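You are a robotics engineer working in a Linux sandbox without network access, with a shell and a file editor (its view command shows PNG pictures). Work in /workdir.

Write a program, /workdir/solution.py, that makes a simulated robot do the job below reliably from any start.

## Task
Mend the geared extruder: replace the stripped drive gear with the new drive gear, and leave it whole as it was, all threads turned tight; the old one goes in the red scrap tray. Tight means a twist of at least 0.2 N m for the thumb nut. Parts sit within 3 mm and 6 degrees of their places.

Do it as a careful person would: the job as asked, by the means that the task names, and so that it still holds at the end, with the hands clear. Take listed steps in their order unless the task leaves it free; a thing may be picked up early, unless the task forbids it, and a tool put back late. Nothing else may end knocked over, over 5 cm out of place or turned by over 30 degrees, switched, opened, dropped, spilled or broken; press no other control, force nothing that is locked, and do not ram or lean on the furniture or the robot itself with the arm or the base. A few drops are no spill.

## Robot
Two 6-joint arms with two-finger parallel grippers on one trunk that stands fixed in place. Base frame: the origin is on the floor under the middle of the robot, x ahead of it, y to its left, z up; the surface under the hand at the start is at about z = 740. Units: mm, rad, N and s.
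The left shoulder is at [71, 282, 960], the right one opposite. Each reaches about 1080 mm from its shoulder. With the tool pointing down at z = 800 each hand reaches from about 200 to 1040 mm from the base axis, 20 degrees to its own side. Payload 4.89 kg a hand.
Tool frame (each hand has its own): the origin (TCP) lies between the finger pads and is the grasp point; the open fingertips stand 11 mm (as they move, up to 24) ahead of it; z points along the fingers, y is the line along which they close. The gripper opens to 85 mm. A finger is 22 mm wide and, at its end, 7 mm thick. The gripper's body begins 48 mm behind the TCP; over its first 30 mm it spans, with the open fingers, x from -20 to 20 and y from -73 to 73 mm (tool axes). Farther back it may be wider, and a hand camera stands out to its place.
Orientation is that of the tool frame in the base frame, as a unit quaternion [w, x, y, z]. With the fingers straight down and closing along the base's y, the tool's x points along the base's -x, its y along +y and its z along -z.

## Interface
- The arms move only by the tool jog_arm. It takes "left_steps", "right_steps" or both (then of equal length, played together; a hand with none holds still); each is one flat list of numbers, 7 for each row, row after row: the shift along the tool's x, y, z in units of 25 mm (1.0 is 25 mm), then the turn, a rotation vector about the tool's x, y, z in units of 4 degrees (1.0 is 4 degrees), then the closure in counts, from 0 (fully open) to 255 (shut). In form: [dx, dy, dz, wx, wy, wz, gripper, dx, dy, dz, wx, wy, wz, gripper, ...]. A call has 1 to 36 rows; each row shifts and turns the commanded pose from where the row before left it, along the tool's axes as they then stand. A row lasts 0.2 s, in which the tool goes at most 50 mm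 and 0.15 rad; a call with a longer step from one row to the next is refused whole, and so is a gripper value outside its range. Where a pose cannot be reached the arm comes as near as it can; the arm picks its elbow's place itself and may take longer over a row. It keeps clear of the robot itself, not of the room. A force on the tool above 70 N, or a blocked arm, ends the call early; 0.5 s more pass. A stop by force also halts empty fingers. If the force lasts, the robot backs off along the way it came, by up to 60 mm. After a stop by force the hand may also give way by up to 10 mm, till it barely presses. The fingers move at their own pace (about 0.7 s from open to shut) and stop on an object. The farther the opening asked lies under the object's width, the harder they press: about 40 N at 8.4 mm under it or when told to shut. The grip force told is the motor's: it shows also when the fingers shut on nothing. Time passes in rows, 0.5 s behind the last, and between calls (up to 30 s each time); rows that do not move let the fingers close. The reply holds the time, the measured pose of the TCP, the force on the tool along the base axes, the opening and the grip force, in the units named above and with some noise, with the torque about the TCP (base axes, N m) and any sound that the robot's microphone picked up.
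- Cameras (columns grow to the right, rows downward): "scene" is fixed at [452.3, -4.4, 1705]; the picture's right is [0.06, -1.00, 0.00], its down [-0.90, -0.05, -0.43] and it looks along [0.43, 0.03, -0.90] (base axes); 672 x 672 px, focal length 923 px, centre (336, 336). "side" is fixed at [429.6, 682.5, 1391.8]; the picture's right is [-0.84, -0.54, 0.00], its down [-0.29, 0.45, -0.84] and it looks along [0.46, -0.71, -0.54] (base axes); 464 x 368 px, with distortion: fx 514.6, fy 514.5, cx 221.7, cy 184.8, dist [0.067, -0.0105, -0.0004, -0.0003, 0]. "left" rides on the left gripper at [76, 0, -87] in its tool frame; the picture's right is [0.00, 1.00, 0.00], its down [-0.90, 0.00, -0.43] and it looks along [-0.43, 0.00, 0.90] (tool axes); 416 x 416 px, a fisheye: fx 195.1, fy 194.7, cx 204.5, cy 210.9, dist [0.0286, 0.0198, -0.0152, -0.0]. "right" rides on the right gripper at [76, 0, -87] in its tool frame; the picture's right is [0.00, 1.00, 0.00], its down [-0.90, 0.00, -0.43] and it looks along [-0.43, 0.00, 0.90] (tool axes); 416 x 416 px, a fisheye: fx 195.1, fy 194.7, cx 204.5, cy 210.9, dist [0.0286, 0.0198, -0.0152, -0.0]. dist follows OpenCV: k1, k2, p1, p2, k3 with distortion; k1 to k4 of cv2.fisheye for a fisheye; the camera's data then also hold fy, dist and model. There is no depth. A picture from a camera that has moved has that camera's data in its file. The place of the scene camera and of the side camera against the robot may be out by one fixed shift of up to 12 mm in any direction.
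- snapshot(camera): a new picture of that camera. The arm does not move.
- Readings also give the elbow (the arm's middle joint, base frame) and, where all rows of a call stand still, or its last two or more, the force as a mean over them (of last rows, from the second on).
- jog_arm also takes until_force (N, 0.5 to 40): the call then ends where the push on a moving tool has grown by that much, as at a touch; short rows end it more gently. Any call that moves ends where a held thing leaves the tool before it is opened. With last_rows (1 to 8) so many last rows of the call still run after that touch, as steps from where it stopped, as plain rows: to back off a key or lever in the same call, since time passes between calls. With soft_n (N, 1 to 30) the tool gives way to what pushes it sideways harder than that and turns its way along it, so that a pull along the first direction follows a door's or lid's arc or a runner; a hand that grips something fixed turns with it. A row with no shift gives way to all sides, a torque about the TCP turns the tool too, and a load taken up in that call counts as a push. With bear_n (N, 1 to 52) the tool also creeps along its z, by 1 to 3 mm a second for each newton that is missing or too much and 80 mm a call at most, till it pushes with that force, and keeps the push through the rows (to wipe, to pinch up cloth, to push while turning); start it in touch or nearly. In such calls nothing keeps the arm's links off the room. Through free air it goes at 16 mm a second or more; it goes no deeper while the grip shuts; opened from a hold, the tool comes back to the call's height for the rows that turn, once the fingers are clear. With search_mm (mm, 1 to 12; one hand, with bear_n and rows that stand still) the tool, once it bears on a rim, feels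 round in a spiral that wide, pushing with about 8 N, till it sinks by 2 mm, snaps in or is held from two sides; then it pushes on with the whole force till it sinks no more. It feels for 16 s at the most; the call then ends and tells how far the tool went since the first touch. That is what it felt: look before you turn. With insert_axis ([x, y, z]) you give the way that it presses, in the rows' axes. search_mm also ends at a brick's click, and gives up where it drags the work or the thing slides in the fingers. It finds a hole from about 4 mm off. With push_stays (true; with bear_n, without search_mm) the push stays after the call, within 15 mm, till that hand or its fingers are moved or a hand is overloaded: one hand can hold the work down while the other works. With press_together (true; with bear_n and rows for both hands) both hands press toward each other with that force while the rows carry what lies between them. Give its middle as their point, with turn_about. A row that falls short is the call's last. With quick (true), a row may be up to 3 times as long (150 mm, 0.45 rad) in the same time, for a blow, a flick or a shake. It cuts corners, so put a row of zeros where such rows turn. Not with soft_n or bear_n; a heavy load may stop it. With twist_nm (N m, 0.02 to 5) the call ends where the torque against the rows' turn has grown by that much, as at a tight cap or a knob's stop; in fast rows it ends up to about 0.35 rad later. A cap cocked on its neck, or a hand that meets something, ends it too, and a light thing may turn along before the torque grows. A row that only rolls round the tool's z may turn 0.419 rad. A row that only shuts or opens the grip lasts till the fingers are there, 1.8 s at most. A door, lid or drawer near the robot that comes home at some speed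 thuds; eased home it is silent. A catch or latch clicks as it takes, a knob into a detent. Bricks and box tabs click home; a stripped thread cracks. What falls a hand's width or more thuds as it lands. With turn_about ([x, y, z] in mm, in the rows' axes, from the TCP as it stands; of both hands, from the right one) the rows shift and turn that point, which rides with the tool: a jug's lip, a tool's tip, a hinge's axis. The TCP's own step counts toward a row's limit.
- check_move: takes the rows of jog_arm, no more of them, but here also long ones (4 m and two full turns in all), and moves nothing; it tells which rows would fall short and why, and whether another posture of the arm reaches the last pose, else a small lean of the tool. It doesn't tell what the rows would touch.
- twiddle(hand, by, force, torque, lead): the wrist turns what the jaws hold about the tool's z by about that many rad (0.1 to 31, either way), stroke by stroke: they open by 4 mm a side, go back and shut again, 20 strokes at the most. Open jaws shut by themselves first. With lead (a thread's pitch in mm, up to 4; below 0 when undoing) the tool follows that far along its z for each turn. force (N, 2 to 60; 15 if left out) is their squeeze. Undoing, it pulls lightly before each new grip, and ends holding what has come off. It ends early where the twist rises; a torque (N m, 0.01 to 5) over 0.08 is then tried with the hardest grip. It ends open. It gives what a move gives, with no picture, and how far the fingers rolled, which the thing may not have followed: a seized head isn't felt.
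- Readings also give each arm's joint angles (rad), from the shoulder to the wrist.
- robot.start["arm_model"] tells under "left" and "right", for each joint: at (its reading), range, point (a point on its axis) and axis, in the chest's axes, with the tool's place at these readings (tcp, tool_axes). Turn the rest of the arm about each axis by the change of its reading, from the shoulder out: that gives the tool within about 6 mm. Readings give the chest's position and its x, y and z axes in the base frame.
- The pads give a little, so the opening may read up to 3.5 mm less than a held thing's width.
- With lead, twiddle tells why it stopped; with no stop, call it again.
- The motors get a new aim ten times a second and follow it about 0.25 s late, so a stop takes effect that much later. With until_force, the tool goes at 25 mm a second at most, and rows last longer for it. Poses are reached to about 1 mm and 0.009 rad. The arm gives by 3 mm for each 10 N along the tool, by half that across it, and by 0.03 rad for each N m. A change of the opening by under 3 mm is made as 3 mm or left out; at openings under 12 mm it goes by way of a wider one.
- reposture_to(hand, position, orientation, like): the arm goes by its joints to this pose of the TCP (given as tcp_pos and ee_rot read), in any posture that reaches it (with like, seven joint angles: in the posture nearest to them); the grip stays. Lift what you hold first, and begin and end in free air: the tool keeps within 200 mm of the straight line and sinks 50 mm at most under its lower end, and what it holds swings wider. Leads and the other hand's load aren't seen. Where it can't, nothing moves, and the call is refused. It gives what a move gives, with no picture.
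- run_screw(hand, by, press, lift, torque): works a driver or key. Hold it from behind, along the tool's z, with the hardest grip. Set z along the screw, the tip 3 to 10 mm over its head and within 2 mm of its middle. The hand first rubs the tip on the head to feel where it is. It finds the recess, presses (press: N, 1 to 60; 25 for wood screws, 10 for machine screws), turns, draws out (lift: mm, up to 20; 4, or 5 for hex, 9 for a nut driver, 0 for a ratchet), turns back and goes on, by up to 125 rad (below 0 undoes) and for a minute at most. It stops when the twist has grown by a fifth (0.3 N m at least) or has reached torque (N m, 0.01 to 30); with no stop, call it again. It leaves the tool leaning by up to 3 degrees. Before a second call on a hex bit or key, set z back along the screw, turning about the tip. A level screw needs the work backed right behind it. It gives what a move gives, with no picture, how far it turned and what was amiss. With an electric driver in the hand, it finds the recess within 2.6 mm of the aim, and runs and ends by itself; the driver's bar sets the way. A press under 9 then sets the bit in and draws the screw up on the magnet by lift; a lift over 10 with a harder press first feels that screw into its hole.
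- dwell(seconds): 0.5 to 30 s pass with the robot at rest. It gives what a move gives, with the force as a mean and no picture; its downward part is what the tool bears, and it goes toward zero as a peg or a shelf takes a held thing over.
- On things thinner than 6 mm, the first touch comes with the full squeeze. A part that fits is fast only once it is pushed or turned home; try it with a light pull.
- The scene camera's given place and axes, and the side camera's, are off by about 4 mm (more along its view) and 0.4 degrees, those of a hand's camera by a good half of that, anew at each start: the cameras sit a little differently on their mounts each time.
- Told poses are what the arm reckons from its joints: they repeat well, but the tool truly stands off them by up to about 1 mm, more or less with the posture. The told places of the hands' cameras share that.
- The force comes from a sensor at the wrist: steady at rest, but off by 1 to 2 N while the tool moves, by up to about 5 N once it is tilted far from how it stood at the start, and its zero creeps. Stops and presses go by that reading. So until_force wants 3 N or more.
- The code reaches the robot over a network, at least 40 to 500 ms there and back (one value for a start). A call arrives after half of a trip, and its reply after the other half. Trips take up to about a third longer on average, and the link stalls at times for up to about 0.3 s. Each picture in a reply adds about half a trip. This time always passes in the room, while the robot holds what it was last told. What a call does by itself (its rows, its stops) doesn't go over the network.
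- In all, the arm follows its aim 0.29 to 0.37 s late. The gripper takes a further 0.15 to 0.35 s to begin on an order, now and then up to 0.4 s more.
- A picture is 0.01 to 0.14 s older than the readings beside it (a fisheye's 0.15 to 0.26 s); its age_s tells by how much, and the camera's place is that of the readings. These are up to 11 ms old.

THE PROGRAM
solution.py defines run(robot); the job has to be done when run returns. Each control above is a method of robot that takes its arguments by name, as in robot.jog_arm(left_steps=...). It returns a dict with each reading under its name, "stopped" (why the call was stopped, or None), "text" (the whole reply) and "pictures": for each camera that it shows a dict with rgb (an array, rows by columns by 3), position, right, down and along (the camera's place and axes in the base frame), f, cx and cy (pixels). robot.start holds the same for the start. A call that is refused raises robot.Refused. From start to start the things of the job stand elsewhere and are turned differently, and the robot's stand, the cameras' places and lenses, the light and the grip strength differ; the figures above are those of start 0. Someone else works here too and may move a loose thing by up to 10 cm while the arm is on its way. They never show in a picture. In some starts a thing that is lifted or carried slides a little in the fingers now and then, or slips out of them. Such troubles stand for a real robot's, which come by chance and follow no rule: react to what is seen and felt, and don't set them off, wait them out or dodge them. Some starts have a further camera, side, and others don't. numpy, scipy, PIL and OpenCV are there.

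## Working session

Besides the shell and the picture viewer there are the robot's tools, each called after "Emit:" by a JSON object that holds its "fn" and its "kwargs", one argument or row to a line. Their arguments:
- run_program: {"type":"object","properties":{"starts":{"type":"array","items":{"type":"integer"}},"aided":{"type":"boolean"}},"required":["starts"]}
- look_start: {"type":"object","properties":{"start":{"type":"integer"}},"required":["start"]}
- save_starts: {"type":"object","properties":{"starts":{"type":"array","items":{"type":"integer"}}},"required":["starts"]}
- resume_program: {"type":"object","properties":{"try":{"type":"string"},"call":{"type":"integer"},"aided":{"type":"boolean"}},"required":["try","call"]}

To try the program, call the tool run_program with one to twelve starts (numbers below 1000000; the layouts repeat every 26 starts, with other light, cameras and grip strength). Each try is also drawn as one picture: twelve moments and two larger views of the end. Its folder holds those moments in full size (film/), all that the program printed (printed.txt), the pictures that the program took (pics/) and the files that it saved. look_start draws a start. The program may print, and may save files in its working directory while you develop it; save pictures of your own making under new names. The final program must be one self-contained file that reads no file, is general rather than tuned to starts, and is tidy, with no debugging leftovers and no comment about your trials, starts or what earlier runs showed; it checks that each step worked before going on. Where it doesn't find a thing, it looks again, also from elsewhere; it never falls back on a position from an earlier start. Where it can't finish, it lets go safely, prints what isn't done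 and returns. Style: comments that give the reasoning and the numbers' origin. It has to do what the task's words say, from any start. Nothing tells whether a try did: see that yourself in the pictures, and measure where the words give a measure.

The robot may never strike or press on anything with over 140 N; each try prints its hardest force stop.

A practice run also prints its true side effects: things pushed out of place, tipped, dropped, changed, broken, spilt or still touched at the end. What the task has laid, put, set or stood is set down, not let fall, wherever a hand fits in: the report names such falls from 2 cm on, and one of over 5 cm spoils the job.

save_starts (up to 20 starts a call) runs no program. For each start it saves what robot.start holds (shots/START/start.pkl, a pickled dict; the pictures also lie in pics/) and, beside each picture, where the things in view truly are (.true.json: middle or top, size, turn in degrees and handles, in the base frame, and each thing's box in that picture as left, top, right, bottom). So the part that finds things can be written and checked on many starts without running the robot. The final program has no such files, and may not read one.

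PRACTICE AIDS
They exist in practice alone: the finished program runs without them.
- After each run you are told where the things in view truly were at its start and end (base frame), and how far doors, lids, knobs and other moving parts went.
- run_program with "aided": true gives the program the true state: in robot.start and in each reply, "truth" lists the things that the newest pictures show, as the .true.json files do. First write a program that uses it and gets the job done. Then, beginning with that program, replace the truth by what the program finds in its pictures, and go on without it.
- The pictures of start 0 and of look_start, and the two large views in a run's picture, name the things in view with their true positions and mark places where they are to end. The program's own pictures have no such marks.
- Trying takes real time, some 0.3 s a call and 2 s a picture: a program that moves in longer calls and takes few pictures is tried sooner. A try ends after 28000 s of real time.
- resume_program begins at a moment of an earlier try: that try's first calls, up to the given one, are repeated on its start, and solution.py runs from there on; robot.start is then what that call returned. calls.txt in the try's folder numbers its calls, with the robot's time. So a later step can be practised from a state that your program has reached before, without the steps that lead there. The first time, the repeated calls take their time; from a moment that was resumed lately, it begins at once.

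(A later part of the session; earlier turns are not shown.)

```bash
cd /workdir; grep -E "stroke|=====.*nut" runs/011_start0/log.txt | cut -c1-190 | awk 'NR<=8 || NR>=30' | cut -d' ' -f1,3,5- | head -70
```

```text
===== the nut
73 l r11 573.5,77.4,852.9 y169 e -0.6,0.4,-0.4 0.2,-0.0,-0.4 F 0.2,-0.1,-0.5 Mz0.00 w35.0/0 oF 4.8,1.6,1.9 
74 l r18 573.6,77.7,854.0 y149 e -0.5,0.7,-0.2 0.6,0.0,0.3 F 1.0,1.8,0.5 Mz0.00 w27.0/40 oF 3.1,-0.4,2.5 
75 l r17 573.6,77.2,853.9 y169 e -0.5,0.2,-0.5 0.0,0.4,-0.2 F 0.0,-0.1,0.0 Mz0.00 w35.0/0 oF 3.8,2.5,3.0 
76 l r18 573.7,77.8,855.0 y148 e -0.4,0.8,-0.4 0.1,0.0,-0.2 F 0.4,2.1,-0.2 Mz0.00 w27.0/40 oF 3.0,-1.0,0.8 
77 l r17 573.5,77.5,855.0 y170 e -0.6,0.5,-0.5 0.2,0.2,-0.5 F 0.1,0.0,-0.8 Mz0.01 w35.0/0 oF 2.8,1.5,2.2 
78 l r18 574.0,77.8,856.1 y149 e -0.1,0.8,-0.4 0.5,0.0,0.2 F -0.5,2.0,0.2 Mz0.00 w27.4/40 oF 3.5,-0.3,2.0 
79 l r17 574.0,77.5,856.0 y169 e -0.1,0.5,-0.5 0.2,0.2,-0.2 F 0.5,0.0,0.0 Mz0.00 w35.3/0 oF 3.8,1.5,0.7 
122 r r18 573.4,-38.8,859.2 y-166 e -0.5,0.0,-0.1 -0.2,-0.1,0.3 F 0.0,0.1,-0.2 Mz-0.01 w26.2/40 oF 1.3,-2.3,4.1 
===== the nut
230 r r11 572.5,-37.8,859.9 y-166 e 0.6,-1.1,0.5 -0.1,-0.1,0.5 F -0.1,0.1,-0.2 Mz0.01 w34.6/0 oF 2.8,-1.4,-1.2 
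231 r r18 572.6,-38.2,858.5 y-145 e 0.7,-1.5,0.1 -0.2,0.3,-0.3 F 0.8,-3.6,0.9 Mz0.04 w27.4/18 oF 1.5,1.6,-0.7 
232 r r17 572.3,-38.0,858.3 y-166 e 0.4,-1.3,-0.4 -0.1,0.1,-0.0 F -0.1,0.2,-0.1 Mz0.03 w34.6/0 oF 1.3,-0.8,-0.4 
233 r r18 572.3,-38.4,857.5 y-145 e 0.4,-1.7,-0.2 -0.1,-0.1,-0.6 F 0.6,-3.5,0.5 Mz0.05 w27.4/18 oF 0.6,1.6,-0.3 
234 r r17 572.7,-37.9,858.0 y-166 e 0.8,-1.2,-0.0 -0.1,-0.0,0.2 F 0.0,0.2,0.0 Mz0.02 w35.3/0 oF 1.3,-0.7,-0.1 
235 r r18 572.5,-38.1,857.1 y-145 e 0.6,-1.4,0.0 -0.3,0.2,-0.2 F 1.0,-2.6,0.3 Mz0.04 w26.2/18 oF 0.8,1.4,0.2 
236 r r17 572.4,-37.8,857.1 y-166 e 0.5,-1.1,0.3 0.0,-0.1,0.3 F 0.2,0.2,-0.4 Mz0.01 w35.0/0 oF 2.5,-0.3,-0.1 
237 r r18 572.3,-38.4,856.1 y-145 e 0.4,-1.7,0.2 -0.1,0.2,-0.3 F 1.2,-3.2,0.4 Mz0.03 w27.4/18 oF 0.4,1.7,-0.3 
238 r r17 572.4,-37.9,856.2 y-166 e 0.5,-1.2,0.5 0.0,-0.1,0.1 F 0.2,0.3,-0.1 Mz0.01 w34.6/0 oF 2.7,-1.5,-0.2 
239 r r18 572.1,-38.7,855.2 y-145 e 0.2,-2.0,0.4 -0.2,0.1,-0.4 F 1.0,-2.5,1.3 Mz0.03 w27.4/18 oF 0.3,1.2,0.3 
240 r r17 572.6,-37.6,855.0 y-166 e 0.7,-0.9,0.5 0.1,0.0,0.0 F 0.2,0.1,-0.3 Mz0.01 w34.6/0 oF 1.5,-0.1,-0.3 
241 r r18 572.8,-38.7,854.0 y-144 e 0.9,-2.0,0.4 -0.2,0.3,0.0 F 0.4,-0.6,0.5 Mz-0.02 w27.0/18 oF 1.3,0.6,-0.2 
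242 r r17 572.6,-38.0,853.6 y-166 e 0.7,-1.3,-0.0 -0.0,0.2,-0.1 F 0.2,0.5,-0.2 Mz-0.01 w35.0/0 oF 2.1,-0.5,-0.3 
243 r r33 573.1,-38.1,853.3 y65 e 1.2,-1.4,0.6 -0.2,-0.6,-151.0 F 0.4,0.4,-0.3 Mz-0.10 w27.0/17 oF 1.4,-0.9,-0.3 stopped in row 14 (right hand): the torque gre
===== the nut
292 l r9 570.5,76.4,860.5 y148 e -0.3,2.0,-0.1 -0.6,-0.2,-0.2 F 0.1,-1.2,-0.5 Mz0.00 w35.3/0 oF 4.3,1.3,1.8 
293 l r18 570.9,76.8,859.5 y170 e 0.1,2.4,-0.2 -0.3,-0.1,-0.4 F 0.3,1.9,-0.3 Mz0.04 w27.4/18 oF 3.4,0.0,1.7 
294 l r17 570.5,76.8,858.5 y148 e -0.3,2.4,-0.4 -0.5,-0.3,-0.2 F 0.9,-0.1,-1.0 Mz0.00 w34.6/0 oF 3.9,1.4,1.8 
295 l r18 570.7,76.8,857.8 y169 e -0.1,2.4,-0.2 -0.3,-0.1,-0.7 F 1.8,2.4,-0.8 Mz0.01 w27.4/19 oF 2.6,-0.2,1.5 
296 l r17 570.4,76.5,858.0 y148 e -0.4,2.1,0.0 -0.6,-0.3,-0.2 F 0.0,-0.7,-0.6 Mz0.01 w34.6/0 oF 3.4,1.0,2.3 
297 l r18 570.7,77.0,857.3 y169 e -0.1,2.6,0.3 -0.2,-0.2,-0.4 F 0.6,2.6,2.6 Mz0.05 w26.2/18 oF 3.1,-0.1,1.8 
298 l r17 569.7,76.4,856.2 y148 e -1.1,2.0,-0.4 -0.7,-0.2,-0.2 F 0.9,-1.0,-0.8 Mz0.02 w35.0/0 oF 4.1,2.1,2.6 
299 l r18 570.8,76.8,855.5 y169 e 0.0,2.4,-0.1 -0.3,-0.0,-0.4 F 1.2,2.9,-1.1 Mz0.04 w27.4/18 oF 3.7,-0.4,1.7 
300 l r17 570.0,76.4,855.6 y148 e -0.8,2.0,-0.4 -0.5,-0.2,-0.1 F 0.8,-0.1,0.4 Mz0.00 w34.6/0 oF 4.6,0.7,1.6 
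301 l r18 570.7,76.9,855.0 y169 e -0.1,2.5,-0.1 -0.3,-0.1,-0.4 F 1.3,2.4,-0.7 Mz0.05 w27.4/18 oF 3.8,0.0,2.0 
302 l r17 570.4,76.6,855.0 y148 e -0.4,2.2,-0.1 -0.8,-0.1,0.1 F 1.0,-0.6,-0.2 Mz0.02 w34.6/0 oF 4.6,1.9,2.7 
303 l r18 570.6,76.6,854.2 y169 e -0.2,2.2,0.1 -0.4,-0.1,-0.5 F 2.0,1.9,-0.4 Mz0.01 w27.0/18 oF 3.1,-0.3,1.8 
304 l r17 570.1,76.6,854.0 y148 e -0.7,2.2,0.0 -0.7,-0.3,0.2 F 0.0,0.1,0.1 Mz0.00 w35.3/0 oF 4.4,0.9,1.8 
305 l r33 571.3,76.8,853.9 y23 e 0.5,2.4,0.9 -0.5,0.0,-146.3 F 0.2,-0.7,0.3 Mz-0.11 w26.2/17 oF 4.7,1.7,1.7 stopped in row 15 (left hand): the torque grew by t
```

```bash
cd /workdir; n=$(grep -n '!!!!! Trying' runs/011_start11/log.txt | head -1 | cut -d: -f1); sed -n "$((n-12)),$((n+60))p" runs/011_start11/log.txt | cut -c1-330
```

```text
106 t277 r stroke<unscrew<take r18 571.9,-35.8,857.3 y-166 e -1.0,-1.8,1.9 0.3,0.2,0.5 F -0.8,2.6,0.6 Mz-0.02 w26.8/51 oF 0.4,-2.6,4.9 
107 t282 r stroke<unscrew<take r17 571.9,-35.7,855.8 y-144 e -1.0,-1.7,0.7 0.1,-0.1,0.4 F 0.8,0.6,-0.3 Mz-0.01 w34.4/0 oF 0.6,-2.7,5.5 
108 t287 r stroke<unscrew<take r18 572.2,-35.7,857.6 y-166 e -0.7,-1.7,1.5 0.3,0.3,0.5 F -1.7,2.4,-0.4 Mz-0.02 w27.2/51 oF 0.2,-2.9,3.9 
109 t292 r stroke<unscrew<take r17 572.0,-35.6,857.7 y-145 e -0.9,-1.6,1.2 0.2,-0.0,0.1 F 0.2,0.5,0.4 Mz0.01 w34.7/0 oF 0.9,-2.7,5.3 
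110 t296 r stroke<unscrew<take r18 572.1,-35.6,858.7 y-166 e -0.8,-1.6,1.3 0.2,0.1,0.6 F -2.0,2.6,-0.1 Mz-0.02 w27.2/51 oF 0.5,-2.3,4.4 
111 t301 r stroke<unscrew<take r17 571.7,-35.7,858.9 y-144 e -1.2,-1.7,1.3 0.3,-0.2,0.4 F 0.5,0.0,0.0 Mz0.00 w34.7/0 oF 1.5,-2.2,5.6 
112 t306 r stroke<unscrew<take r18 572.3,-35.8,859.8 y-166 e -0.6,-1.8,1.2 0.2,0.3,0.7 F 0.8,1.5,0.3 Mz0.03 w26.5/51 oF 0.6,-1.6,4.9 
113 t307 r set_jaws<grip<unscrew r2 572.3,-35.7,859.8 y-166 e -0.6,-1.7,1.2 0.2,0.3,0.6 F 1.3,1.5,0.1 Mz0.01 w26.5/50 oF -0.3,-1.4,4.8 
114 t309 r feel<unscrew<take r4 572.2,-35.6,873.8 y-166 e -0.7,-1.6,1.2 0.2,0.3,0.6 F 0.4,0.3,-0.5 Mz-0.01 w26.5/50 oF -0.1,-1.6,5.9 
115 t312 r unwind<unscrew<take r9 572.5,-35.3,873.9 y-0 e -0.4,-1.3,1.3 0.3,0.2,0.5 F 0.7,0.9,-0.6 Mz-0.02 w26.5/50 oF 1.1,-1.4,4.7 
116 t313 r move<travel<take r4 572.3,-35.6,888.1 y-0 e -0.6,-1.6,1.5 0.3,0.1,0.6 F 1.0,0.3,0.0 Mz0.02 w26.5/50 oF 1.3,-1.1,4.7 
117 t316 r move<travel<lay_down r11 655.3,-109.0,823.2 y0 e -0.4,-0.6,18.8 0.3,0.1,0.2 F 0.5,0.6,0.3 Mz0.01 w0.0/41 oF 1.1,0.3,-0.2 heard: thud | stopped in row 10 (right hand): the held thing left the tool; 
!!!!! Trying to undo the right nut: the thumb nut has slipped out of the fingers.
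118 t318 r set_jaws<withdraw<clear_hands r2 655.2,-108.9,823.2 y0 e -0.1,0.1,0.0 0.0,0.0,0.0 F 0.8,0.8,0.3 Mz0.02 w14.0/0 oF 1.3,-0.4,-0.3 
119 t320 r move<travel<withdraw r4 655.2,-108.9,823.2 y0 e -0.1,0.1,0.0 0.0,0.0,0.0 F 0.6,0.5,0.3 Mz0.01 w14.0/0 oF 1.0,-1.1,0.0 
120 t321 l let_go<clear_hands<att2 r1 573.9,72.4,785.7 y-90 e -1.3,1.4,0.4 0.1,0.0,0.1 F 1.2,-0.7,-4.4 Mz-0.12 w59.9/50 oF 0.8,0.8,0.2 
121 t322 l set_jaws<let_go<clear_hands r2 573.7,72.1,786.8 y-90 e -1.5,1.1,1.5 -0.2,-0.1,-0.0 F 1.1,-0.6,-0.7 Mz-0.18 w85.1/0 oF 0.9,0.5,0.4 
122 t324 l move<let_go<clear_hands r4 573.6,142.4,835.6 y-90 e -1.7,1.8,1.6 -0.2,-0.2,0.2 F 1.0,-0.7,-0.5 Mz-0.17 w85.1/0 oF 0.6,0.3,0.4 
123 t329 l move<travel<rest r22 538.7,381.6,960.8 y-0 e -1.3,1.6,0.8 -0.3,0.0,-0.2 F 0.2,0.0,0.2 Mz0.01 w85.1/0 oF 0.4,0.7,0.3 
124 t333 r move<travel<rest r14 540.9,-379.6,960.4 y0 e 0.9,0.4,0.4 0.0,-0.2,0.2 F 0.5,1.2,-0.3 Mz0.01 w14.0/0 oF -0.2,-0.3,0.6 
125 t338 r move<travel<find r17 572.2,23.5,910.2 y0 e -0.5,0.9,0.2 0.1,0.3,0.2 F 0.7,0.5,-0.1 Mz0.02 w85.1/0 oF -0.2,-0.2,0.4 
126 SNAP right look<find<find_missing real1234 body(571,23,791 y-90 t0) pinion(573,57,800 y-91 t0) new(791,-47,753 y85 t0) guard(573,23,823 y-90 t0) nut(719,152,747 y-32 t0) nut(648,-101,747 y-75 t0) knob(659,151,749 y-91 t0) stripped(573,23,803 y-83 t0) tray(950,-107,754 y179 t0)
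127 t343 r move<travel<rest r17 540.6,-379.6,960.5 y0 e 0.6,0.4,0.5 0.1,0.3,0.2 F 0.1,1.3,-0.4 Mz0.00 w85.1/0 oF 0.1,-0.3,0.6 
128 SNAP scene look<wider_views<find real1237 body(571,23,791 y-90 t0) pinion(573,57,800 y-91 t0) new(791,-47,753 y85 t0) guard(573,23,823 y-90 t0) nut(719,152,747 y-32 t0) nut(648,-101,747 y-75 t0) knob(659,151,749 y-91 t0) stripped(573,23,803 y-83 t0)
===== lift off the guard
129 t346 l move<travel<steady r14 572.0,64.6,906.9 y-1 e -1.2,2.0,1.9 0.0,0.1,0.1 F -0.3,0.2,0.4 Mz0.01 w85.1/0 oF 0.4,1.1,-0.5 
130 SNAP left look<steady<remove real1240 body(571,23,791 y-90 t0) pinion(573,57,800 y-91 t0) new(791,-47,753 y85 t0) guard(573,23,823 y-90 t0) nut(719,152,747 y-32 t0) nut(648,-101,747 y-75 t0) knob(659,151,749 y-91 t0) stripped(573,23,803 y-83 t0) tray(950,-107,754 y179 t0)
     fit extruder [573.8  21.3 740. ] y-90.2 tilt0.0 d [ 1.1 -1.3  0. ] q0.95 
     fit extruder [573.8  21.3 740. ] y-90.2 tilt0.0 d [-1.4  0.3  0. ] q0.95 
131 t352 l move<travel<steady r22 573.5,143.1,834.9 y-90 e -0.7,2.1,1.1 -0.2,0.1,0.2 F 1.1,-0.7,-0.1 Mz-0.15 w85.1/0 oF 0.3,0.3,-0.2 
132 t356 l feel<steady<remove r18 572.8,70.8,785.2 y-90 e -1.9,1.6,1.3 -0.1,0.0,0.2 F 1.1,-0.5,-0.8 Mz-0.17 w85.1/0 oF 0.5,0.1,-0.5 
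133 t359 l set_jaws<steady<remove r2 572.3,70.4,785.3 y-90 e -2.4,1.2,1.4 -0.1,0.0,0.2 F 1.3,0.3,-0.5 Mz-0.12 w59.9/50 oF 0.6,0.0,-0.3 
134 t360 l steady<remove<att2 r1 572.3,70.4,785.3 y-90 e -2.4,1.2,3.4 -0.2,0.0,0.1 F 0.9,-0.6,5.0 Mz-0.03 w59.9/50 oF 0.4,0.3,-0.5 
135 t365 r move<travel<reach_for r17 574.1,22.3,883.2 y90 e 0.3,1.0,-0.3 0.0,0.0,-0.1 F 0.1,0.4,-0.2 Mz0.00 w60.5/0 oF 0.4,-2.0,5.1 
136 SNAP right look<reach_for<take real1280 body(570,22,791 y-90 t0) pinion(572,56,800 y-90 t0) new(791,-47,753 y85 t0) guard(572,22,823 y-90 t0) nut(719,152,747 y-32 t0) nut(648,-101,747 y-75 t0) knob(659,151,749 y-91 t0) stripped(572,22,803 y-83 t0) tray(950,-107,754 y179 t0)
     fit extruder [571.7  21.1 740. ] y-90.2 tilt0.0 d [-2.  -0.2  0. ] q0.99 
     fit extruder [571.7  21.1 740. ] y-90.2 tilt0.0 d [-0.5 -2.9  0. ] q0.99 
137 t366 r move<settle<reach_for r2 571.9,19.9,883.5 y90 e 0.5,-0.3,-0.0 0.0,0.0,-0.2 F 0.4,-0.2,0.3 Mz0.02 w60.5/0 oF 1.0,-0.6,5.6 
138 t368 r move<settle<reach_for r2 571.7,21.4,883.7 y90 e 0.4,0.0,0.5 0.0,0.0,-0.3 F 0.6,-0.6,0.4 Mz0.01 w60.5/0 oF 0.1,-0.3,4.1 
139 t370 r feel<reach_for<take r9 571.2,21.4,842.3 y90 e -0.1,0.3,-0.7 0.0,0.0,-0.3 F 0.7,0.2,-0.2 Mz0.02 w60.5/0 oF 1.3,-0.2,4.4 
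140 t372 r move<settle<reach_for r2 572.0,20.7,843.7 y90 e 0.1,-0.1,-0.5 0.0,0.0,0.0 F 0.6,1.3,0.2 Mz0.00 w60.5/0 oF 0.7,0.3,3.7 
141 t373 r move<settle<reach_for r2 571.9,22.2,843.8 y90 e 0.3,1.0,-0.2 0.0,0.0,-0.1 F 0.4,0.8,0.5 Mz0.00 w60.5/0 oF -0.2,0.4,5.3 
142 t374 r move<settle<reach_for r2 571.9,20.8,843.8 y90 e 0.4,0.6,0.1 0.0,0.0,-0.2 F 0.2,0.8,-0.4 Mz0.00 w60.5/0 oF 1.1,-0.4,5.1 
143 t377 r set_jaws<grip<take r2 571.7,20.7,843.0 y90 e 0.2,0.5,-0.7 -0.0,-0.2,-0.2 F 0.6,0.8,-0.6 Mz0.00 w40.0/50 oF 0.4,-0.5,5.0 
144 t379 r feel<draw_off<take r6 571.1,20.8,871.3 y90 e -0.4,0.6,-0.4 0.0,0.0,-0.2 F 0.2,0.5,-0.7 Mz0.01 w40.0/49 oF 0.4,0.1,4.8 
145 t380 r move<travel<take r4 571.6,20.3,883.7 y90 e 0.1,0.1,-0.4 -0.0,-0.2,-0.2 F 0.8,0.3,-1.3 Mz0.00 w40.0/50 oF -0.6,-0.2,5.5 
146 t384 r move<travel<lay_down r15 671.3,-214.3,801.6 y90 e 0.1,0.3,-0.4 0.0,-0.0,-0.3 F 0.1,1.2,-1.3 Mz0.02 w40.0/50 oF -0.5,-0.7,5.4 
147 t388 r feel<lay_down<park r12 671.5,-214.4,763.9 y90 e 0.4,0.5,7.5 0.0,-0.0,-0.3 F 0.8,0.2,0.6 Mz0.03 w40.0/50 oF 1.4,-0.4,0.1 stopped in row 12 (right hand): TOUCH; 
148 t389 r set_jaws<withdraw<lay_down r2 671.5,-214.5,763.9 y90 e 0.4,0.4,-0.0 0.0,-0.0,-0.3 F 0.8,0.0,0.2 Mz0.02 w54.0/0 oF 1.2,0.1,-0.2 
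149 t391 r move<travel<withdraw r4 671.4,-214.6,798.2 y90 e 0.3,0.3,-0.1 0.0,-0.0,-0.3 F 1.0,1.1,-0.4 Mz0.00 w54.0/0 oF 0.8,-0.2,-0.3 
===== lay the old gear in the tray
150 t394 r move<travel<reach_for r13 572.2,13.8,880.2 y90 e 0.5,0.9,0.5 0.0,0.2,-0.2 F 0.7,0.5,0.3 Mz0.05 w40.0/0 oF 1.8,-1.1,0.2 
151 SNAP right look<reach_for<take real1403 body(570,22,792 y-90 t0) pinion(572,56,800 y-90 t0) new(791,-47,753 y85 t0) guard(672,-214,744 y-90 t0) nut(719,152,747 y-32 t0) nut(648,-101,747 y-75 t0) knob(659,151,749 y-91 t0) stripped(572,22,804 y-83 t0) tray(950,-107,754 y179 t0)
     fit extruder deck [571.3  24.  740. ] y-90.2 tilt0.0 d [-0.5  2.8  0. ] q0.56 
     fit extruder deck [571.3  24.  740. ] y-90.2 tilt0.0 d [-0.8  1.4  0. ] q0.56 
152 t396 r move<settle<reach_for r2 571.8,12.8,880.2 y90 e 0.6,0.9,0.5 0.1,0.5,-0.3 F 1.1,0.6,-0.2 Mz0.07 w40.0/0 oF 1.1,0.3,-0.3 
153 t399 r feel<reach_for<take r10 572.2,12.1,830.8 y90 e 1.0,0.1,0.4 0.1,0.5,-0.3 F 0.9,1.0,0.6 Mz0.09 w40.0/0 oF 2.0,-0.1,-0.1 
154 t400 r move<settle<reach_for r2 572.2,12.2,830.9 y90 e 1.5,-0.5,0.3 -0.2,0.3,0.1 F 1.3,1.0,0.8 Mz0.10 w40.0/0 oF 1.4,-0.3,-0.3 
155 t401 r move<settle<reach_for r2 571.3,13.4,830.9 y90 e 1.1,-0.0,0.3 0.2,0.0,0.1 F 1.1,1.1,0.0 Mz0.10 w40.0/0 oF 1.3,-0.5,-0.3 
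156 t403 r move<settle<reach_for r2 571.2,13.4,830.8 y90 e 0.6,0.5,0.1 0.2,0.3,-0.0 F 1.1,1.3,0.1 Mz0.10 w40.0/0 oF 1.3,0.7,-0.3 
157 t404 r set_jaws<grip<take r2 571.6,13.4,831.0 y90 e 1.0,0.5,0.3 0.2,0.3,-0.0 F 1.8,2.0,-0.5 Mz0.09 w19.6/50 oF 0.2,-0.2,-0.1 
158 t408 r feel<draw_off<take r12 571.5,12.9,888.3 y90 e 0.9,0.0,0.6 0.2,0.3,-0.0 F 1.5,1.8,-0.9 Mz0.09 w19.6/51 oF 0.7,-0.8,-0.2 
159 t409 r move<travel<take r4 571.7,12.9,901.5 y90 e 1.1,0.0,0.2 0.2,0.3,-0.0 F 0.7,1.3,-0.2 Mz0.05 w19.6/51 oF 1.4,-0.7,-0.2 
160 t414 r move<travel<scrap_old_gear r19 956.9,-206.4,835.1 y-0 e 0.3,-0.7,0.1 0.0,-0.0,-0.1 F 1.5,1.5,0.7 Mz-0.07 w19.6/51 oF 1.0,-1.5,0.8 
161 SNAP right look<scrap_old_gear<att2 real1453 body(570,22,792 y-90 t0) pinion(572,56,801 y-90 t0) new(791,-47,753 y85 t0) guard(672,-214,744 y-90 t0) nut(719,152,747 y-32 t0) nut(648,-101,747 y-75 t0) knob(659,151,749 y-91 t0) stripped(966,-207,808 y-171 t0) tray(950,-107,754 y179 t0) pot(1224,-510,789 y-101 t0)
     fit scrap tray [967.1 -97.6 740. ] y-1.8 tilt0.0 d [ 2.7 -2.   0. ] q0.39 
     fit scrap tray [ 951.4 -109.4  740. ] y-91.6 tilt0.0 d [ 0.8 -2.1  0. ] q0.48 
162 t417 r move<travel<scrap_old_gear r7 944.3,-110.4,834.4 y-0 e 0.6,-0.8,-0.6 0.0,-0.0,-0.1 F 1.6,0.7,0.4 Mz-0.05 w19.6/50 oF 1.4,0.4,-0.2 
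163 SNAP right look<scrap_old_gear<att2 real1461 body(570,22,792 y-90 t0) pinion(572,56,801 y-90 t0) new(791,-47,753 y85 t0) guard(672,-214,744 y-90 t0) nut(719,152,747 y-32 t0) nut(648,-101,747 y-75 t0) knob(659,151,749 y-91 t0) stripped(953,-111,808 y-171 t0) tray(950,-107,754 y179 t0)
     fit scrap tray [ 951.2 -106.6  740. ] y-91.7 tilt0.0 d [-0.2  2.8  0. ] q0.41 
     fit scrap tray [ 951.2 -106.6  740. ] y-1.7 tilt0.0 d [1.6 1.  0. ] q0.41 
164 t419 r move<travel<lay_down r5 944.0,-107.7,820.7 y-0 e 0.5,-1.0,-0.3 0.0,-0.0,-0.1 F 0.9,1.5,1.0 Mz-0.09 w19.6/51 oF 1.9,-1.3,0.6 
165 t422 r feel<lay_down<scrap_old_gear r11 943.8,-107.1,785.0 y-0 e 0.9,-1.3,7.7 -0.1,-0.0,-0.1 F 1.0,1.4,2.1 Mz-0.07 w19.6/51 oF 1.2,-1.0,0.5 stopped in row 11 (right hand): TOUCH; 
```

```bash
cd /workdir; for s in 0 3 11 17; do echo "#### $s"; grep -E "fit .*array|=====.*(fit|press)|wiggle|slide_on<install<|feel<slide_on|press_knob<install<|feel<press_knob|heard" runs/011_start$s/log.txt | cut -c1-200 | sed -e 's/slide_on<install//' -e 's/stopped in row//' ; done
```

```text
#### 0
     fit extruder [573.8  19.7 740. ] y-90.3 tilt0.0 d [ 3.2 -1.   0. ] q0.74 (array([ 2.5, -1.2,  6.1]), array([ 0.01,  0.06, -0.  ]))
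     fit extruder [573.8  19.6 740. ] y-90.3 tilt0.0 d [-0.  -0.1  0. ] q0.77 (array([ 2.7, -0.8,  6. ]), array([ 0.12, -0.01, -0.01]))
     fit extruder [575.2  20.2 740. ] y-90.3 tilt0.0 d [0.4 0.3 0. ] q0.77 (array([ 0.6, -2.3,  2.6]), array([-0.52, -0.07, -0.04]))
     fit extruder [575.   19.9 740. ] y-90.3 tilt0.0 d [-0.2 -0.3  0. ] q0.79 (array([ 0.4, -1.2,  2.5]), array([-0.19, -0.09, -0.05]))
58 t132 l draw_off<take<remove r14 573.3,19.7,883.8 y-0 e -1.1,1.1,-0.5 -0.0,0.0,-0.2 F 0.2,-0.1,-1.0 Mz-0.01 w30.0/40 oF 4.6,1.1,7.9 heard: pop
===== fit the new gear
182 t453 r feel< r22 573.4,19.8,827.8 y91 e 0.2,-1.3,4.6 -0.1,-0.1,0.2 F -0.3,0.2,1.3 Mz0.02 w18.2/40 oF 2.1,-0.9,-1.5  22 (right hand): TOUCH; 
===== fit the guard
198 t480 r feel< r12 573.7,19.1,850.5 y91 e 0.8,-2.1,11.1 -0.4,-0.2,0.5 F 0.0,0.2,-0.4 Mz0.02 w39.9/40 oF 2.1,-0.8,-1.2  11 (right hand): TOUCH; 
199 t481 r wiggle< r5 573.2,19.6,845.7 y89 e 0.3,-1.6,-4.8 0.5,-0.2,1.9 F -0.8,-0.2,0.8 Mz0.06 w39.9/40 oF 2.2,-1.5,-0.9  5 (right hand): the torque grew by the amount as
200 t483 r feel< r3 573.1,19.6,843.8 y89 e -0.1,0.0,5.2 0.5,-0.0,0.0 F 0.0,0.2,0.4 Mz0.02 w39.9/40 oF 1.8,-0.9,-0.9  3 (right hand): TOUCH; 
218 t513 r feel< r7 572.8,-38.7,859.5 y-0 e 0.2,-1.1,5.3 0.1,-0.0,0.2 F -0.3,0.5,0.7 Mz0.02 w26.2/40 oF 2.5,-0.8,-1.2  7 (right hand): TOUCH; 
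281 t671 l feel< r7 571.5,76.9,859.4 y1 e -0.4,1.5,6.6 -0.7,-0.0,-0.3 F 0.3,-1.0,1.0 Mz0.01 w27.4/40 oF 4.3,0.4,2.1  7 (left hand): TOUCH; 
===== press on the knob
332 t799 l feel< r7 570.3,18.3,868.6 y1 e 1.1,0.6,12.9 -0.0,0.3,0.3 F 0.8,-0.3,-0.1 Mz0.01 w30.0/40 oF 4.9,1.9,2.0  4 (left hand): TOUCH; 
333 t817 l <att2 r2 570.0,19.0,857.8 y1 e 0.8,1.3,-10.8 -0.2,0.1,0.0 F -4.9,-4.6,7.4 Mz0.00 w30.0/40 oF 5.7,4.2,1.8 the left tool went since the first touch: [0.4, 0.7, 0.1]
334 t819 l feel< r1 569.9,19.1,857.8 y1 e -0.1,0.1,2.3 0.1,0.0,0.1 F -1.2,-2.9,0.9 Mz0.00 w30.0/40 oF 4.8,2.3,2.1  1 (left hand): TOUCH; 
341 t829 l feel<press_knob<install r5 570.2,18.6,872.7 y1 e 1.4,1.7,4.4 0.3,0.0,0.4 F 0.9,-0.7,0.2 Mz0.02 w0.0/27 oF 5.4,1.8,2.0  5 (left hand): TOUCH; 
342 t832 l press_knob<install<att2 r8 570.2,18.2,871.2 y1 e 1.4,1.3,-1.5 0.2,-0.3,0.4 F -9.8,7.1,51.3 Mz0.01 w0.0/30 oF 8.3,1.1,1.7 heard: snap
344 t834 l feel<press_knob<install r4 571.0,18.2,871.6 y1 e -0.3,-0.1,8.2 -0.1,0.5,-0.0 F 1.4,-0.1,2.6 Mz0.01 w0.0/30 oF 2.8,1.3,1.9  3 (left hand): TOUCH; 
#### 3
     fit extruder [576.9  20.2 740. ] y89.9 tilt0.0 d [0.2 0.3 0. ] q0.77 (array([-1.1, -2.4,  2.9]), array([-0.75,  0.35,  0.12]))
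     fit extruder [576.3  20.5 740. ] y89.9 tilt0.0 d [-0.6  0.3  0. ] q0.77 (array([ 0.2, -0.6,  3.4]), array([-0.14,  0.13,  0.04]))
     fit extruder [576.9  19.4 740. ] y89.9 tilt0.0 d [1.5 1.4 0. ] q0.76 (array([ 1.5, -3.4, -0.2]), array([-0.72,  0.05,  0.  ]))
     fit extruder [576.5  19.4 740. ] y89.9 tilt0.0 d [-0.4  0.   0. ] q0.78 (array([ 0.1, -2.7, -0.4]), array([-0.46,  0.39,  0.07]))
56 t116 l draw_off<take<remove r14 575.4,21.1,883.3 y-0 e -1.4,-1.0,-0.7 -0.2,-0.0,-0.0 F -0.4,0.2,0.2 Mz0.00 w29.9/42 oF -1.0,-1.4,4.3 heard: pop
===== fit the new gear
184 t431 r feel< r22 577.4,19.6,880.2 y89 e 0.5,-0.5,58.1 -0.2,0.1,0.0 F -0.1,0.5,-0.6 Mz-0.01 w18.7/42 oF -2.6,0.2,-1.2  4 (right hand): TOUCH; 
185 t451 r <att2 r2 576.6,19.2,828.1 y90 e -0.3,-0.9,-52.1 0.1,0.0,1.2 F -1.3,3.9,7.5 Mz-0.01 w18.4/42 oF -3.0,-0.8,-0.6 the right tool went since the first touch: [-1.0, -0.6, -0.5]
186 t452 r feel< r2 576.7,19.2,828.1 y90 e 0.1,0.0,5.4 -0.1,0.1,0.0 F 0.3,1.2,0.7 Mz0.00 w18.4/42 oF -3.3,-0.6,-0.3  2 (right hand): TOUCH; 
===== fit the guard
204 t481 r feel< r12 577.1,20.0,843.1 y90 e 0.8,-0.5,4.3 0.1,0.2,-0.1 F 0.2,0.2,0.5 Mz0.02 w40.1/41 oF -2.9,-0.5,-0.8  12 (right hand): TOUCH; 
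222 t509 r feel< r7 577.5,-38.8,866.8 y-1 e 0.8,-1.8,13.8 -0.0,0.1,0.2 F -0.6,0.3,0.6 Mz0.00 w26.5/42 oF -2.9,0.2,-0.7  5 (right hand): TOUCH; 
223 t512 r <att2 r2 577.1,-38.8,859.4 y-1 e 0.4,-1.8,-7.4 -0.0,0.0,0.1 F 0.1,0.8,0.7 Mz-0.02 w26.5/42 oF -2.9,0.1,-0.8 the right tool went since the first touch: [-0.4, 0.1, -7.1] | st
224 t513 r feel< r2 577.0,-38.8,859.4 y-1 e -0.1,0.0,5.3 0.0,0.0,0.0 F 0.0,0.9,1.5 Mz-0.02 w26.5/41 oF -2.8,-0.3,-0.6  2 (right hand): TOUCH; 
287 t669 l feel< r7 578.6,78.7,867.8 y-0 e 0.0,0.3,13.1 0.2,-0.2,0.2 F -0.1,0.1,1.4 Mz0.00 w27.2/42 oF -0.1,-1.3,-0.2  5 (left hand): TOUCH; 
288 t674 l <att2 r2 578.1,77.2,859.6 y-0 e -0.5,-1.2,-8.2 0.0,-0.2,0.2 F 0.7,0.4,1.5 Mz-0.01 w27.2/42 oF -1.2,-1.3,-0.1 the left tool went since the first touch: [-1.3, -1.4, -8.1] | s
289 t675 l feel< r2 578.1,77.2,859.6 y-0 e 0.0,0.0,5.3 0.0,0.0,0.0 F 0.8,-0.1,1.1 Mz0.00 w27.2/42 oF -1.6,-1.7,-0.3  2 (left hand): TOUCH; 
===== press on the knob
332 t792 l feel< r7 578.0,20.1,868.6 y-0 e 1.1,-1.5,12.9 0.0,0.0,0.8 F 0.0,0.0,1.0 Mz0.00 w29.9/41 oF -0.8,-1.6,-1.1  5 (left hand): TOUCH; 
333 t797 l <att2 r2 578.1,19.4,858.1 y-0 e 1.2,-2.2,-10.5 0.0,0.0,0.8 F -0.8,0.5,1.9 Mz-0.01 w29.9/42 oF -0.1,-1.2,-0.9 the left tool went since the first touch: [0.3, -0.9, -10.8] | s
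334 t798 l feel< r1 578.1,19.3,858.1 y-0 e -0.0,-0.1,2.5 0.0,0.0,0.0 F -0.7,0.4,1.5 Mz-0.02 w29.9/42 oF -0.6,-1.1,-1.1  1 (left hand): TOUCH; 
339 t806 l feel<press_knob<install r5 577.9,21.6,873.0 y-0 e -0.2,0.0,4.8 0.1,-0.1,0.2 F -0.3,0.4,1.8 Mz0.00 w0.0/33 oF -1.5,-2.3,-1.0  5 (left hand): TOUCH; 
340 t809 l press_knob<install<att2 r8 578.0,21.5,871.4 y-1 e -0.1,-0.1,-1.6 0.1,-0.2,0.1 F -12.5,7.7,51.4 Mz-0.02 w0.0/32 oF 4.2,-2.3,-1.1 heard: snap
342 t811 l feel<press_knob<install r4 578.5,21.5,871.5 y-1 e 0.2,-0.0,8.1 -0.0,-0.1,0.0 F -0.8,0.4,3.6 Mz0.00 w0.0/32 oF -2.2,-1.3,1.2  3 (left hand): TOUCH; 
#### 11
     fit extruder [574.9  21.9 740. ] y-90.2 tilt0.0 d [-1.2  0.3  0. ] q0.78 (array([-1. , -2.5,  2.4]), array([-0.54, -0.1 , -0.03]))
     fit extruder [574.6  21.5 740. ] y-90.2 tilt0.0 d [-0.3 -0.4  0. ] q0.78 (array([-1.4, -1. ,  2.7]), array([-0.07, -0.06, -0.02]))
     fit extruder [573.6  22.9 740. ] y-90.2 tilt0.0 d [ 1.6 -0.3  0. ] q0.75 (array([ 0.3, -2.9,  7.5]), array([-0.63,  0.15,  0.06]))
     fit extruder [573.2  22.4 740. ] y-90.2 tilt0.0 d [-0.3 -0.4  0. ] q0.77 (array([ 0. , -1.4,  7.9]), array([-0.18,  0.13,  0.07]))
43 t92 l draw_off<take<remove r14 574.2,20.7,884.1 y-0 e -1.5,-0.5,0.7 -0.1,0.0,0.1 F -0.1,0.1,0.0 Mz-0.04 w30.1/50 oF 1.3,1.3,6.1 heard: pop
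117 t316 r move<travel<lay_down r11 655.3,-109.0,823.2 y0 e -0.4,-0.6,18.8 0.3,0.1,0.2 F 0.5,0.6,0.3 Mz0.01 w0.0/41 oF 1.1,0.3,-0.2 heard: thud |  10 (right hand): the held thing left th
===== fit the new gear
183 t453 r feel< r22 571.6,21.5,828.8 y90 e 1.0,-0.3,6.0 0.2,0.1,-0.1 F 0.7,1.9,0.7 Mz0.00 w20.0/51 oF 0.7,-0.3,-0.3  22 (right hand): TOUCH; 
===== fit the guard
201 t484 r feel< r12 572.1,20.8,843.3 y90 e 0.9,-0.7,4.4 0.4,0.2,0.2 F 1.3,1.3,0.1 Mz-0.01 w40.0/50 oF 1.2,0.1,0.1  12 (right hand): TOUCH; 
221 t515 r feel< r7 571.9,-36.7,867.3 y-0 e 0.3,-0.5,13.9 -0.5,0.1,-0.3 F 1.4,-0.4,-0.9 Mz0.00 w26.5/51 oF 1.8,-0.1,0.3  5 (right hand): TOUCH; 
222 t518 r <att2 r2 571.3,-36.5,859.7 y-0 e -0.3,-0.3,-7.6 -0.2,-0.1,-0.3 F 1.2,0.4,-0.5 Mz0.01 w26.5/50 oF 1.3,-1.0,0.5 the right tool went since the first touch: [-0.6, 0.2, -7.4] | 
223 t519 r feel< r2 571.3,-36.4,859.7 y-0 e 0.0,0.1,5.6 0.0,0.0,-0.1 F 1.4,0.0,-0.7 Mz-0.01 w26.5/51 oF 1.5,-1.3,0.3  2 (right hand): TOUCH; 
284 t672 l feel< r7 571.5,78.4,866.9 y1 e -0.2,0.6,12.5 -0.3,0.1,0.1 F 0.2,-0.2,0.8 Mz0.00 w27.2/51 oF 2.0,3.2,1.8  5 (left hand): TOUCH; 
285 t682 l <att2 r2 568.8,81.3,859.9 y1 e -2.9,3.5,-7.0 -0.3,-0.5,0.1 F 0.5,-1.6,1.7 Mz0.00 w27.2/51 oF 1.1,3.9,0.3 the left tool went since the first touch: [-2.4, 3.0, 0.1] | stopped
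286 t683 l feel< r2 569.0,81.3,859.8 y1 e 0.2,0.0,5.4 -0.0,-0.1,0.1 F 0.1,-1.8,1.4 Mz0.01 w27.2/51 oF 0.7,3.5,0.2  2 (left hand): TOUCH; 
===== press on the knob
345 t820 l feel< r7 569.4,22.0,866.9 y1 e 0.4,-0.1,12.9 0.1,-0.1,0.5 F -0.2,0.7,2.0 Mz0.04 w30.1/51 oF -0.1,3.1,0.9  5 (left hand): TOUCH; 
346 t823 l <att2 r2 569.8,22.2,856.3 y1 e 0.8,0.1,-10.6 -0.5,-0.0,0.5 F 0.3,0.2,1.9 Mz0.02 w30.1/52 oF -0.1,2.5,0.7 the left tool went since the first touch: [0.3, 0.1, -10.5] | stoppe
347 t824 l feel< r1 569.8,22.2,856.2 y1 e -0.0,0.0,2.1 0.0,-0.1,0.0 F -0.3,0.5,5.3 Mz0.03 w30.1/50 oF 0.7,2.6,1.5 
354 t835 l feel<press_knob<install r5 570.9,21.4,873.2 y0 e 0.3,0.2,5.3 -0.0,0.1,-0.0 F -0.1,-0.3,2.5 Mz0.04 w0.0/41 oF -0.4,2.5,1.1  5 (left hand): TOUCH; 
355 t838 l press_knob<install<att2 r8 571.1,21.2,871.5 y0 e 0.5,0.0,-1.7 0.0,-0.2,-0.2 F -10.2,6.8,50.4 Mz0.03 w0.0/41 oF 5.3,2.9,0.8 heard: snap
357 t840 l feel<press_knob<install r4 571.1,21.3,871.8 y1 e -0.0,-0.0,8.2 0.0,0.0,0.0 F -0.5,0.0,3.4 Mz0.03 w0.0/41 oF 0.2,2.6,0.8  3 (left hand): TOUCH; 
#### 17
     fit extruder [574.8  18.7 740. ] y89.9 tilt0.0 d [-1.8 -1.9  0. ] q0.78 (array([ 0.8, -3.6,  0.2]), array([-0.54,  0.28,  0.07]))
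     fit extruder [574.1  19.4 740. ] y89.9 tilt0.0 d [-0.7  0.7  0. ] q0.77 (array([ 1.8, -1. ,  1.2]), array([0.24, 0.22, 0.09]))
     fit extruder [575.2  18.7 740. ] y89.9 tilt0.0 d [-1.4 -1.   0. ] q0.74 (array([-0.6, -1.7,  3. ]), array([-0.72, -0.31, -0.08]))
     fit extruder [574.8  18.2 740. ] y89.8 tilt0.0 d [-0.4 -0.5  0. ] q0.77 (array([-1.1,  0. ,  3.7]), array([-0.19, -0.28, -0.02]))
44 t96 l draw_off<take<remove r14 574.6,19.6,883.8 y0 e -0.4,0.8,0.5 0.1,0.2,0.2 F 0.4,1.0,0.2 Mz-0.02 w29.9/44 oF -0.3,3.5,5.3 heard: pop
===== fit the new gear
173 t427 r feel< r22 574.4,19.2,828.4 y90 e -1.1,0.6,4.8 0.1,-0.2,-0.3 F 0.1,-0.9,0.6 Mz0.02 w18.9/44 oF 1.6,1.0,-1.4  22 (right hand): TOUCH; 
===== fit the guard
191 t458 r feel< r12 573.9,19.2,843.8 y90 e -1.4,0.5,5.6 0.6,-0.3,-0.0 F 0.5,-0.8,1.1 Mz0.00 w40.0/43 oF 2.1,1.6,-0.9  12 (right hand): TOUCH; 
209 t487 r feel< r7 574.3,-39.6,859.4 y0 e -1.7,-0.6,5.1 0.3,-0.2,-0.1 F 0.3,-0.7,0.4 Mz-0.01 w26.9/44 oF 1.9,2.6,-1.2  7 (right hand): TOUCH; 
269 t639 l feel< r7 573.1,78.6,867.0 y1 e 0.5,-0.2,14.4 0.2,0.1,0.2 F 0.2,0.7,1.2 Mz0.00 w27.2/44 oF 1.1,0.3,1.2  5 (left hand): TOUCH; 
270 t643 l <att2 r2 572.6,77.0,859.1 y1 e 0.0,-1.8,-7.9 -0.2,0.2,0.2 F 0.3,0.2,1.8 Mz0.00 w27.2/44 oF -0.4,-0.4,-0.6 the left tool went since the first touch: [-0.6, -1.7, -8.1] | stop
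271 t644 l feel< r2 572.6,77.0,859.1 y1 e 0.0,0.0,5.5 0.0,0.0,-0.1 F 0.6,0.7,1.5 Mz-0.01 w27.2/44 oF -0.4,0.1,-0.3  2 (left hand): TOUCH; 
===== press on the knob
325 t781 l feel< r7 573.2,21.8,868.9 y2 e 1.6,0.0,13.9 -0.0,0.1,0.3 F 0.2,1.1,1.3 Mz0.01 w29.9/43 oF -0.2,-0.3,-0.3  5 (left hand): TOUCH; 
326 t786 l <att2 r2 572.4,20.4,857.2 y2 e 0.8,-1.4,-11.7 -0.1,-0.1,0.3 F 0.4,1.0,2.2 Mz0.01 w29.9/44 oF 0.0,0.3,0.5 the left tool went since the first touch: [-0.7, -1.5, -11.7] | stop
327 t787 l feel< r1 572.5,20.3,857.1 y2 e 0.1,-0.1,2.1 -0.1,-0.1,0.0 F 0.5,1.0,5.6 Mz0.00 w29.9/43 oF 0.3,0.6,0.7 
332 t796 l feel<press_knob<install r5 573.5,22.0,872.5 y2 e 0.7,-0.1,3.7 -0.3,-0.1,-0.0 F 0.4,1.2,2.2 Mz0.02 w0.0/34 oF 0.5,-0.5,0.6  5 (left hand): TOUCH; 
333 t798 l press_knob<install<att2 r8 573.3,21.9,870.9 y2 e 0.5,-0.2,-1.6 -0.3,-0.3,-0.0 F -9.6,7.5,49.6 Mz-0.01 w0.0/33 oF 3.7,-0.9,0.5 heard: snap
335 t801 l feel<press_knob<install r4 573.4,21.7,871.2 y2 e -0.0,-0.0,8.3 -0.0,0.1,0.0 F 0.3,0.9,1.5 Mz0.01 w0.0/34 oF 1.0,-0.2,0.7  1 (left hand): TOUCH; 
```

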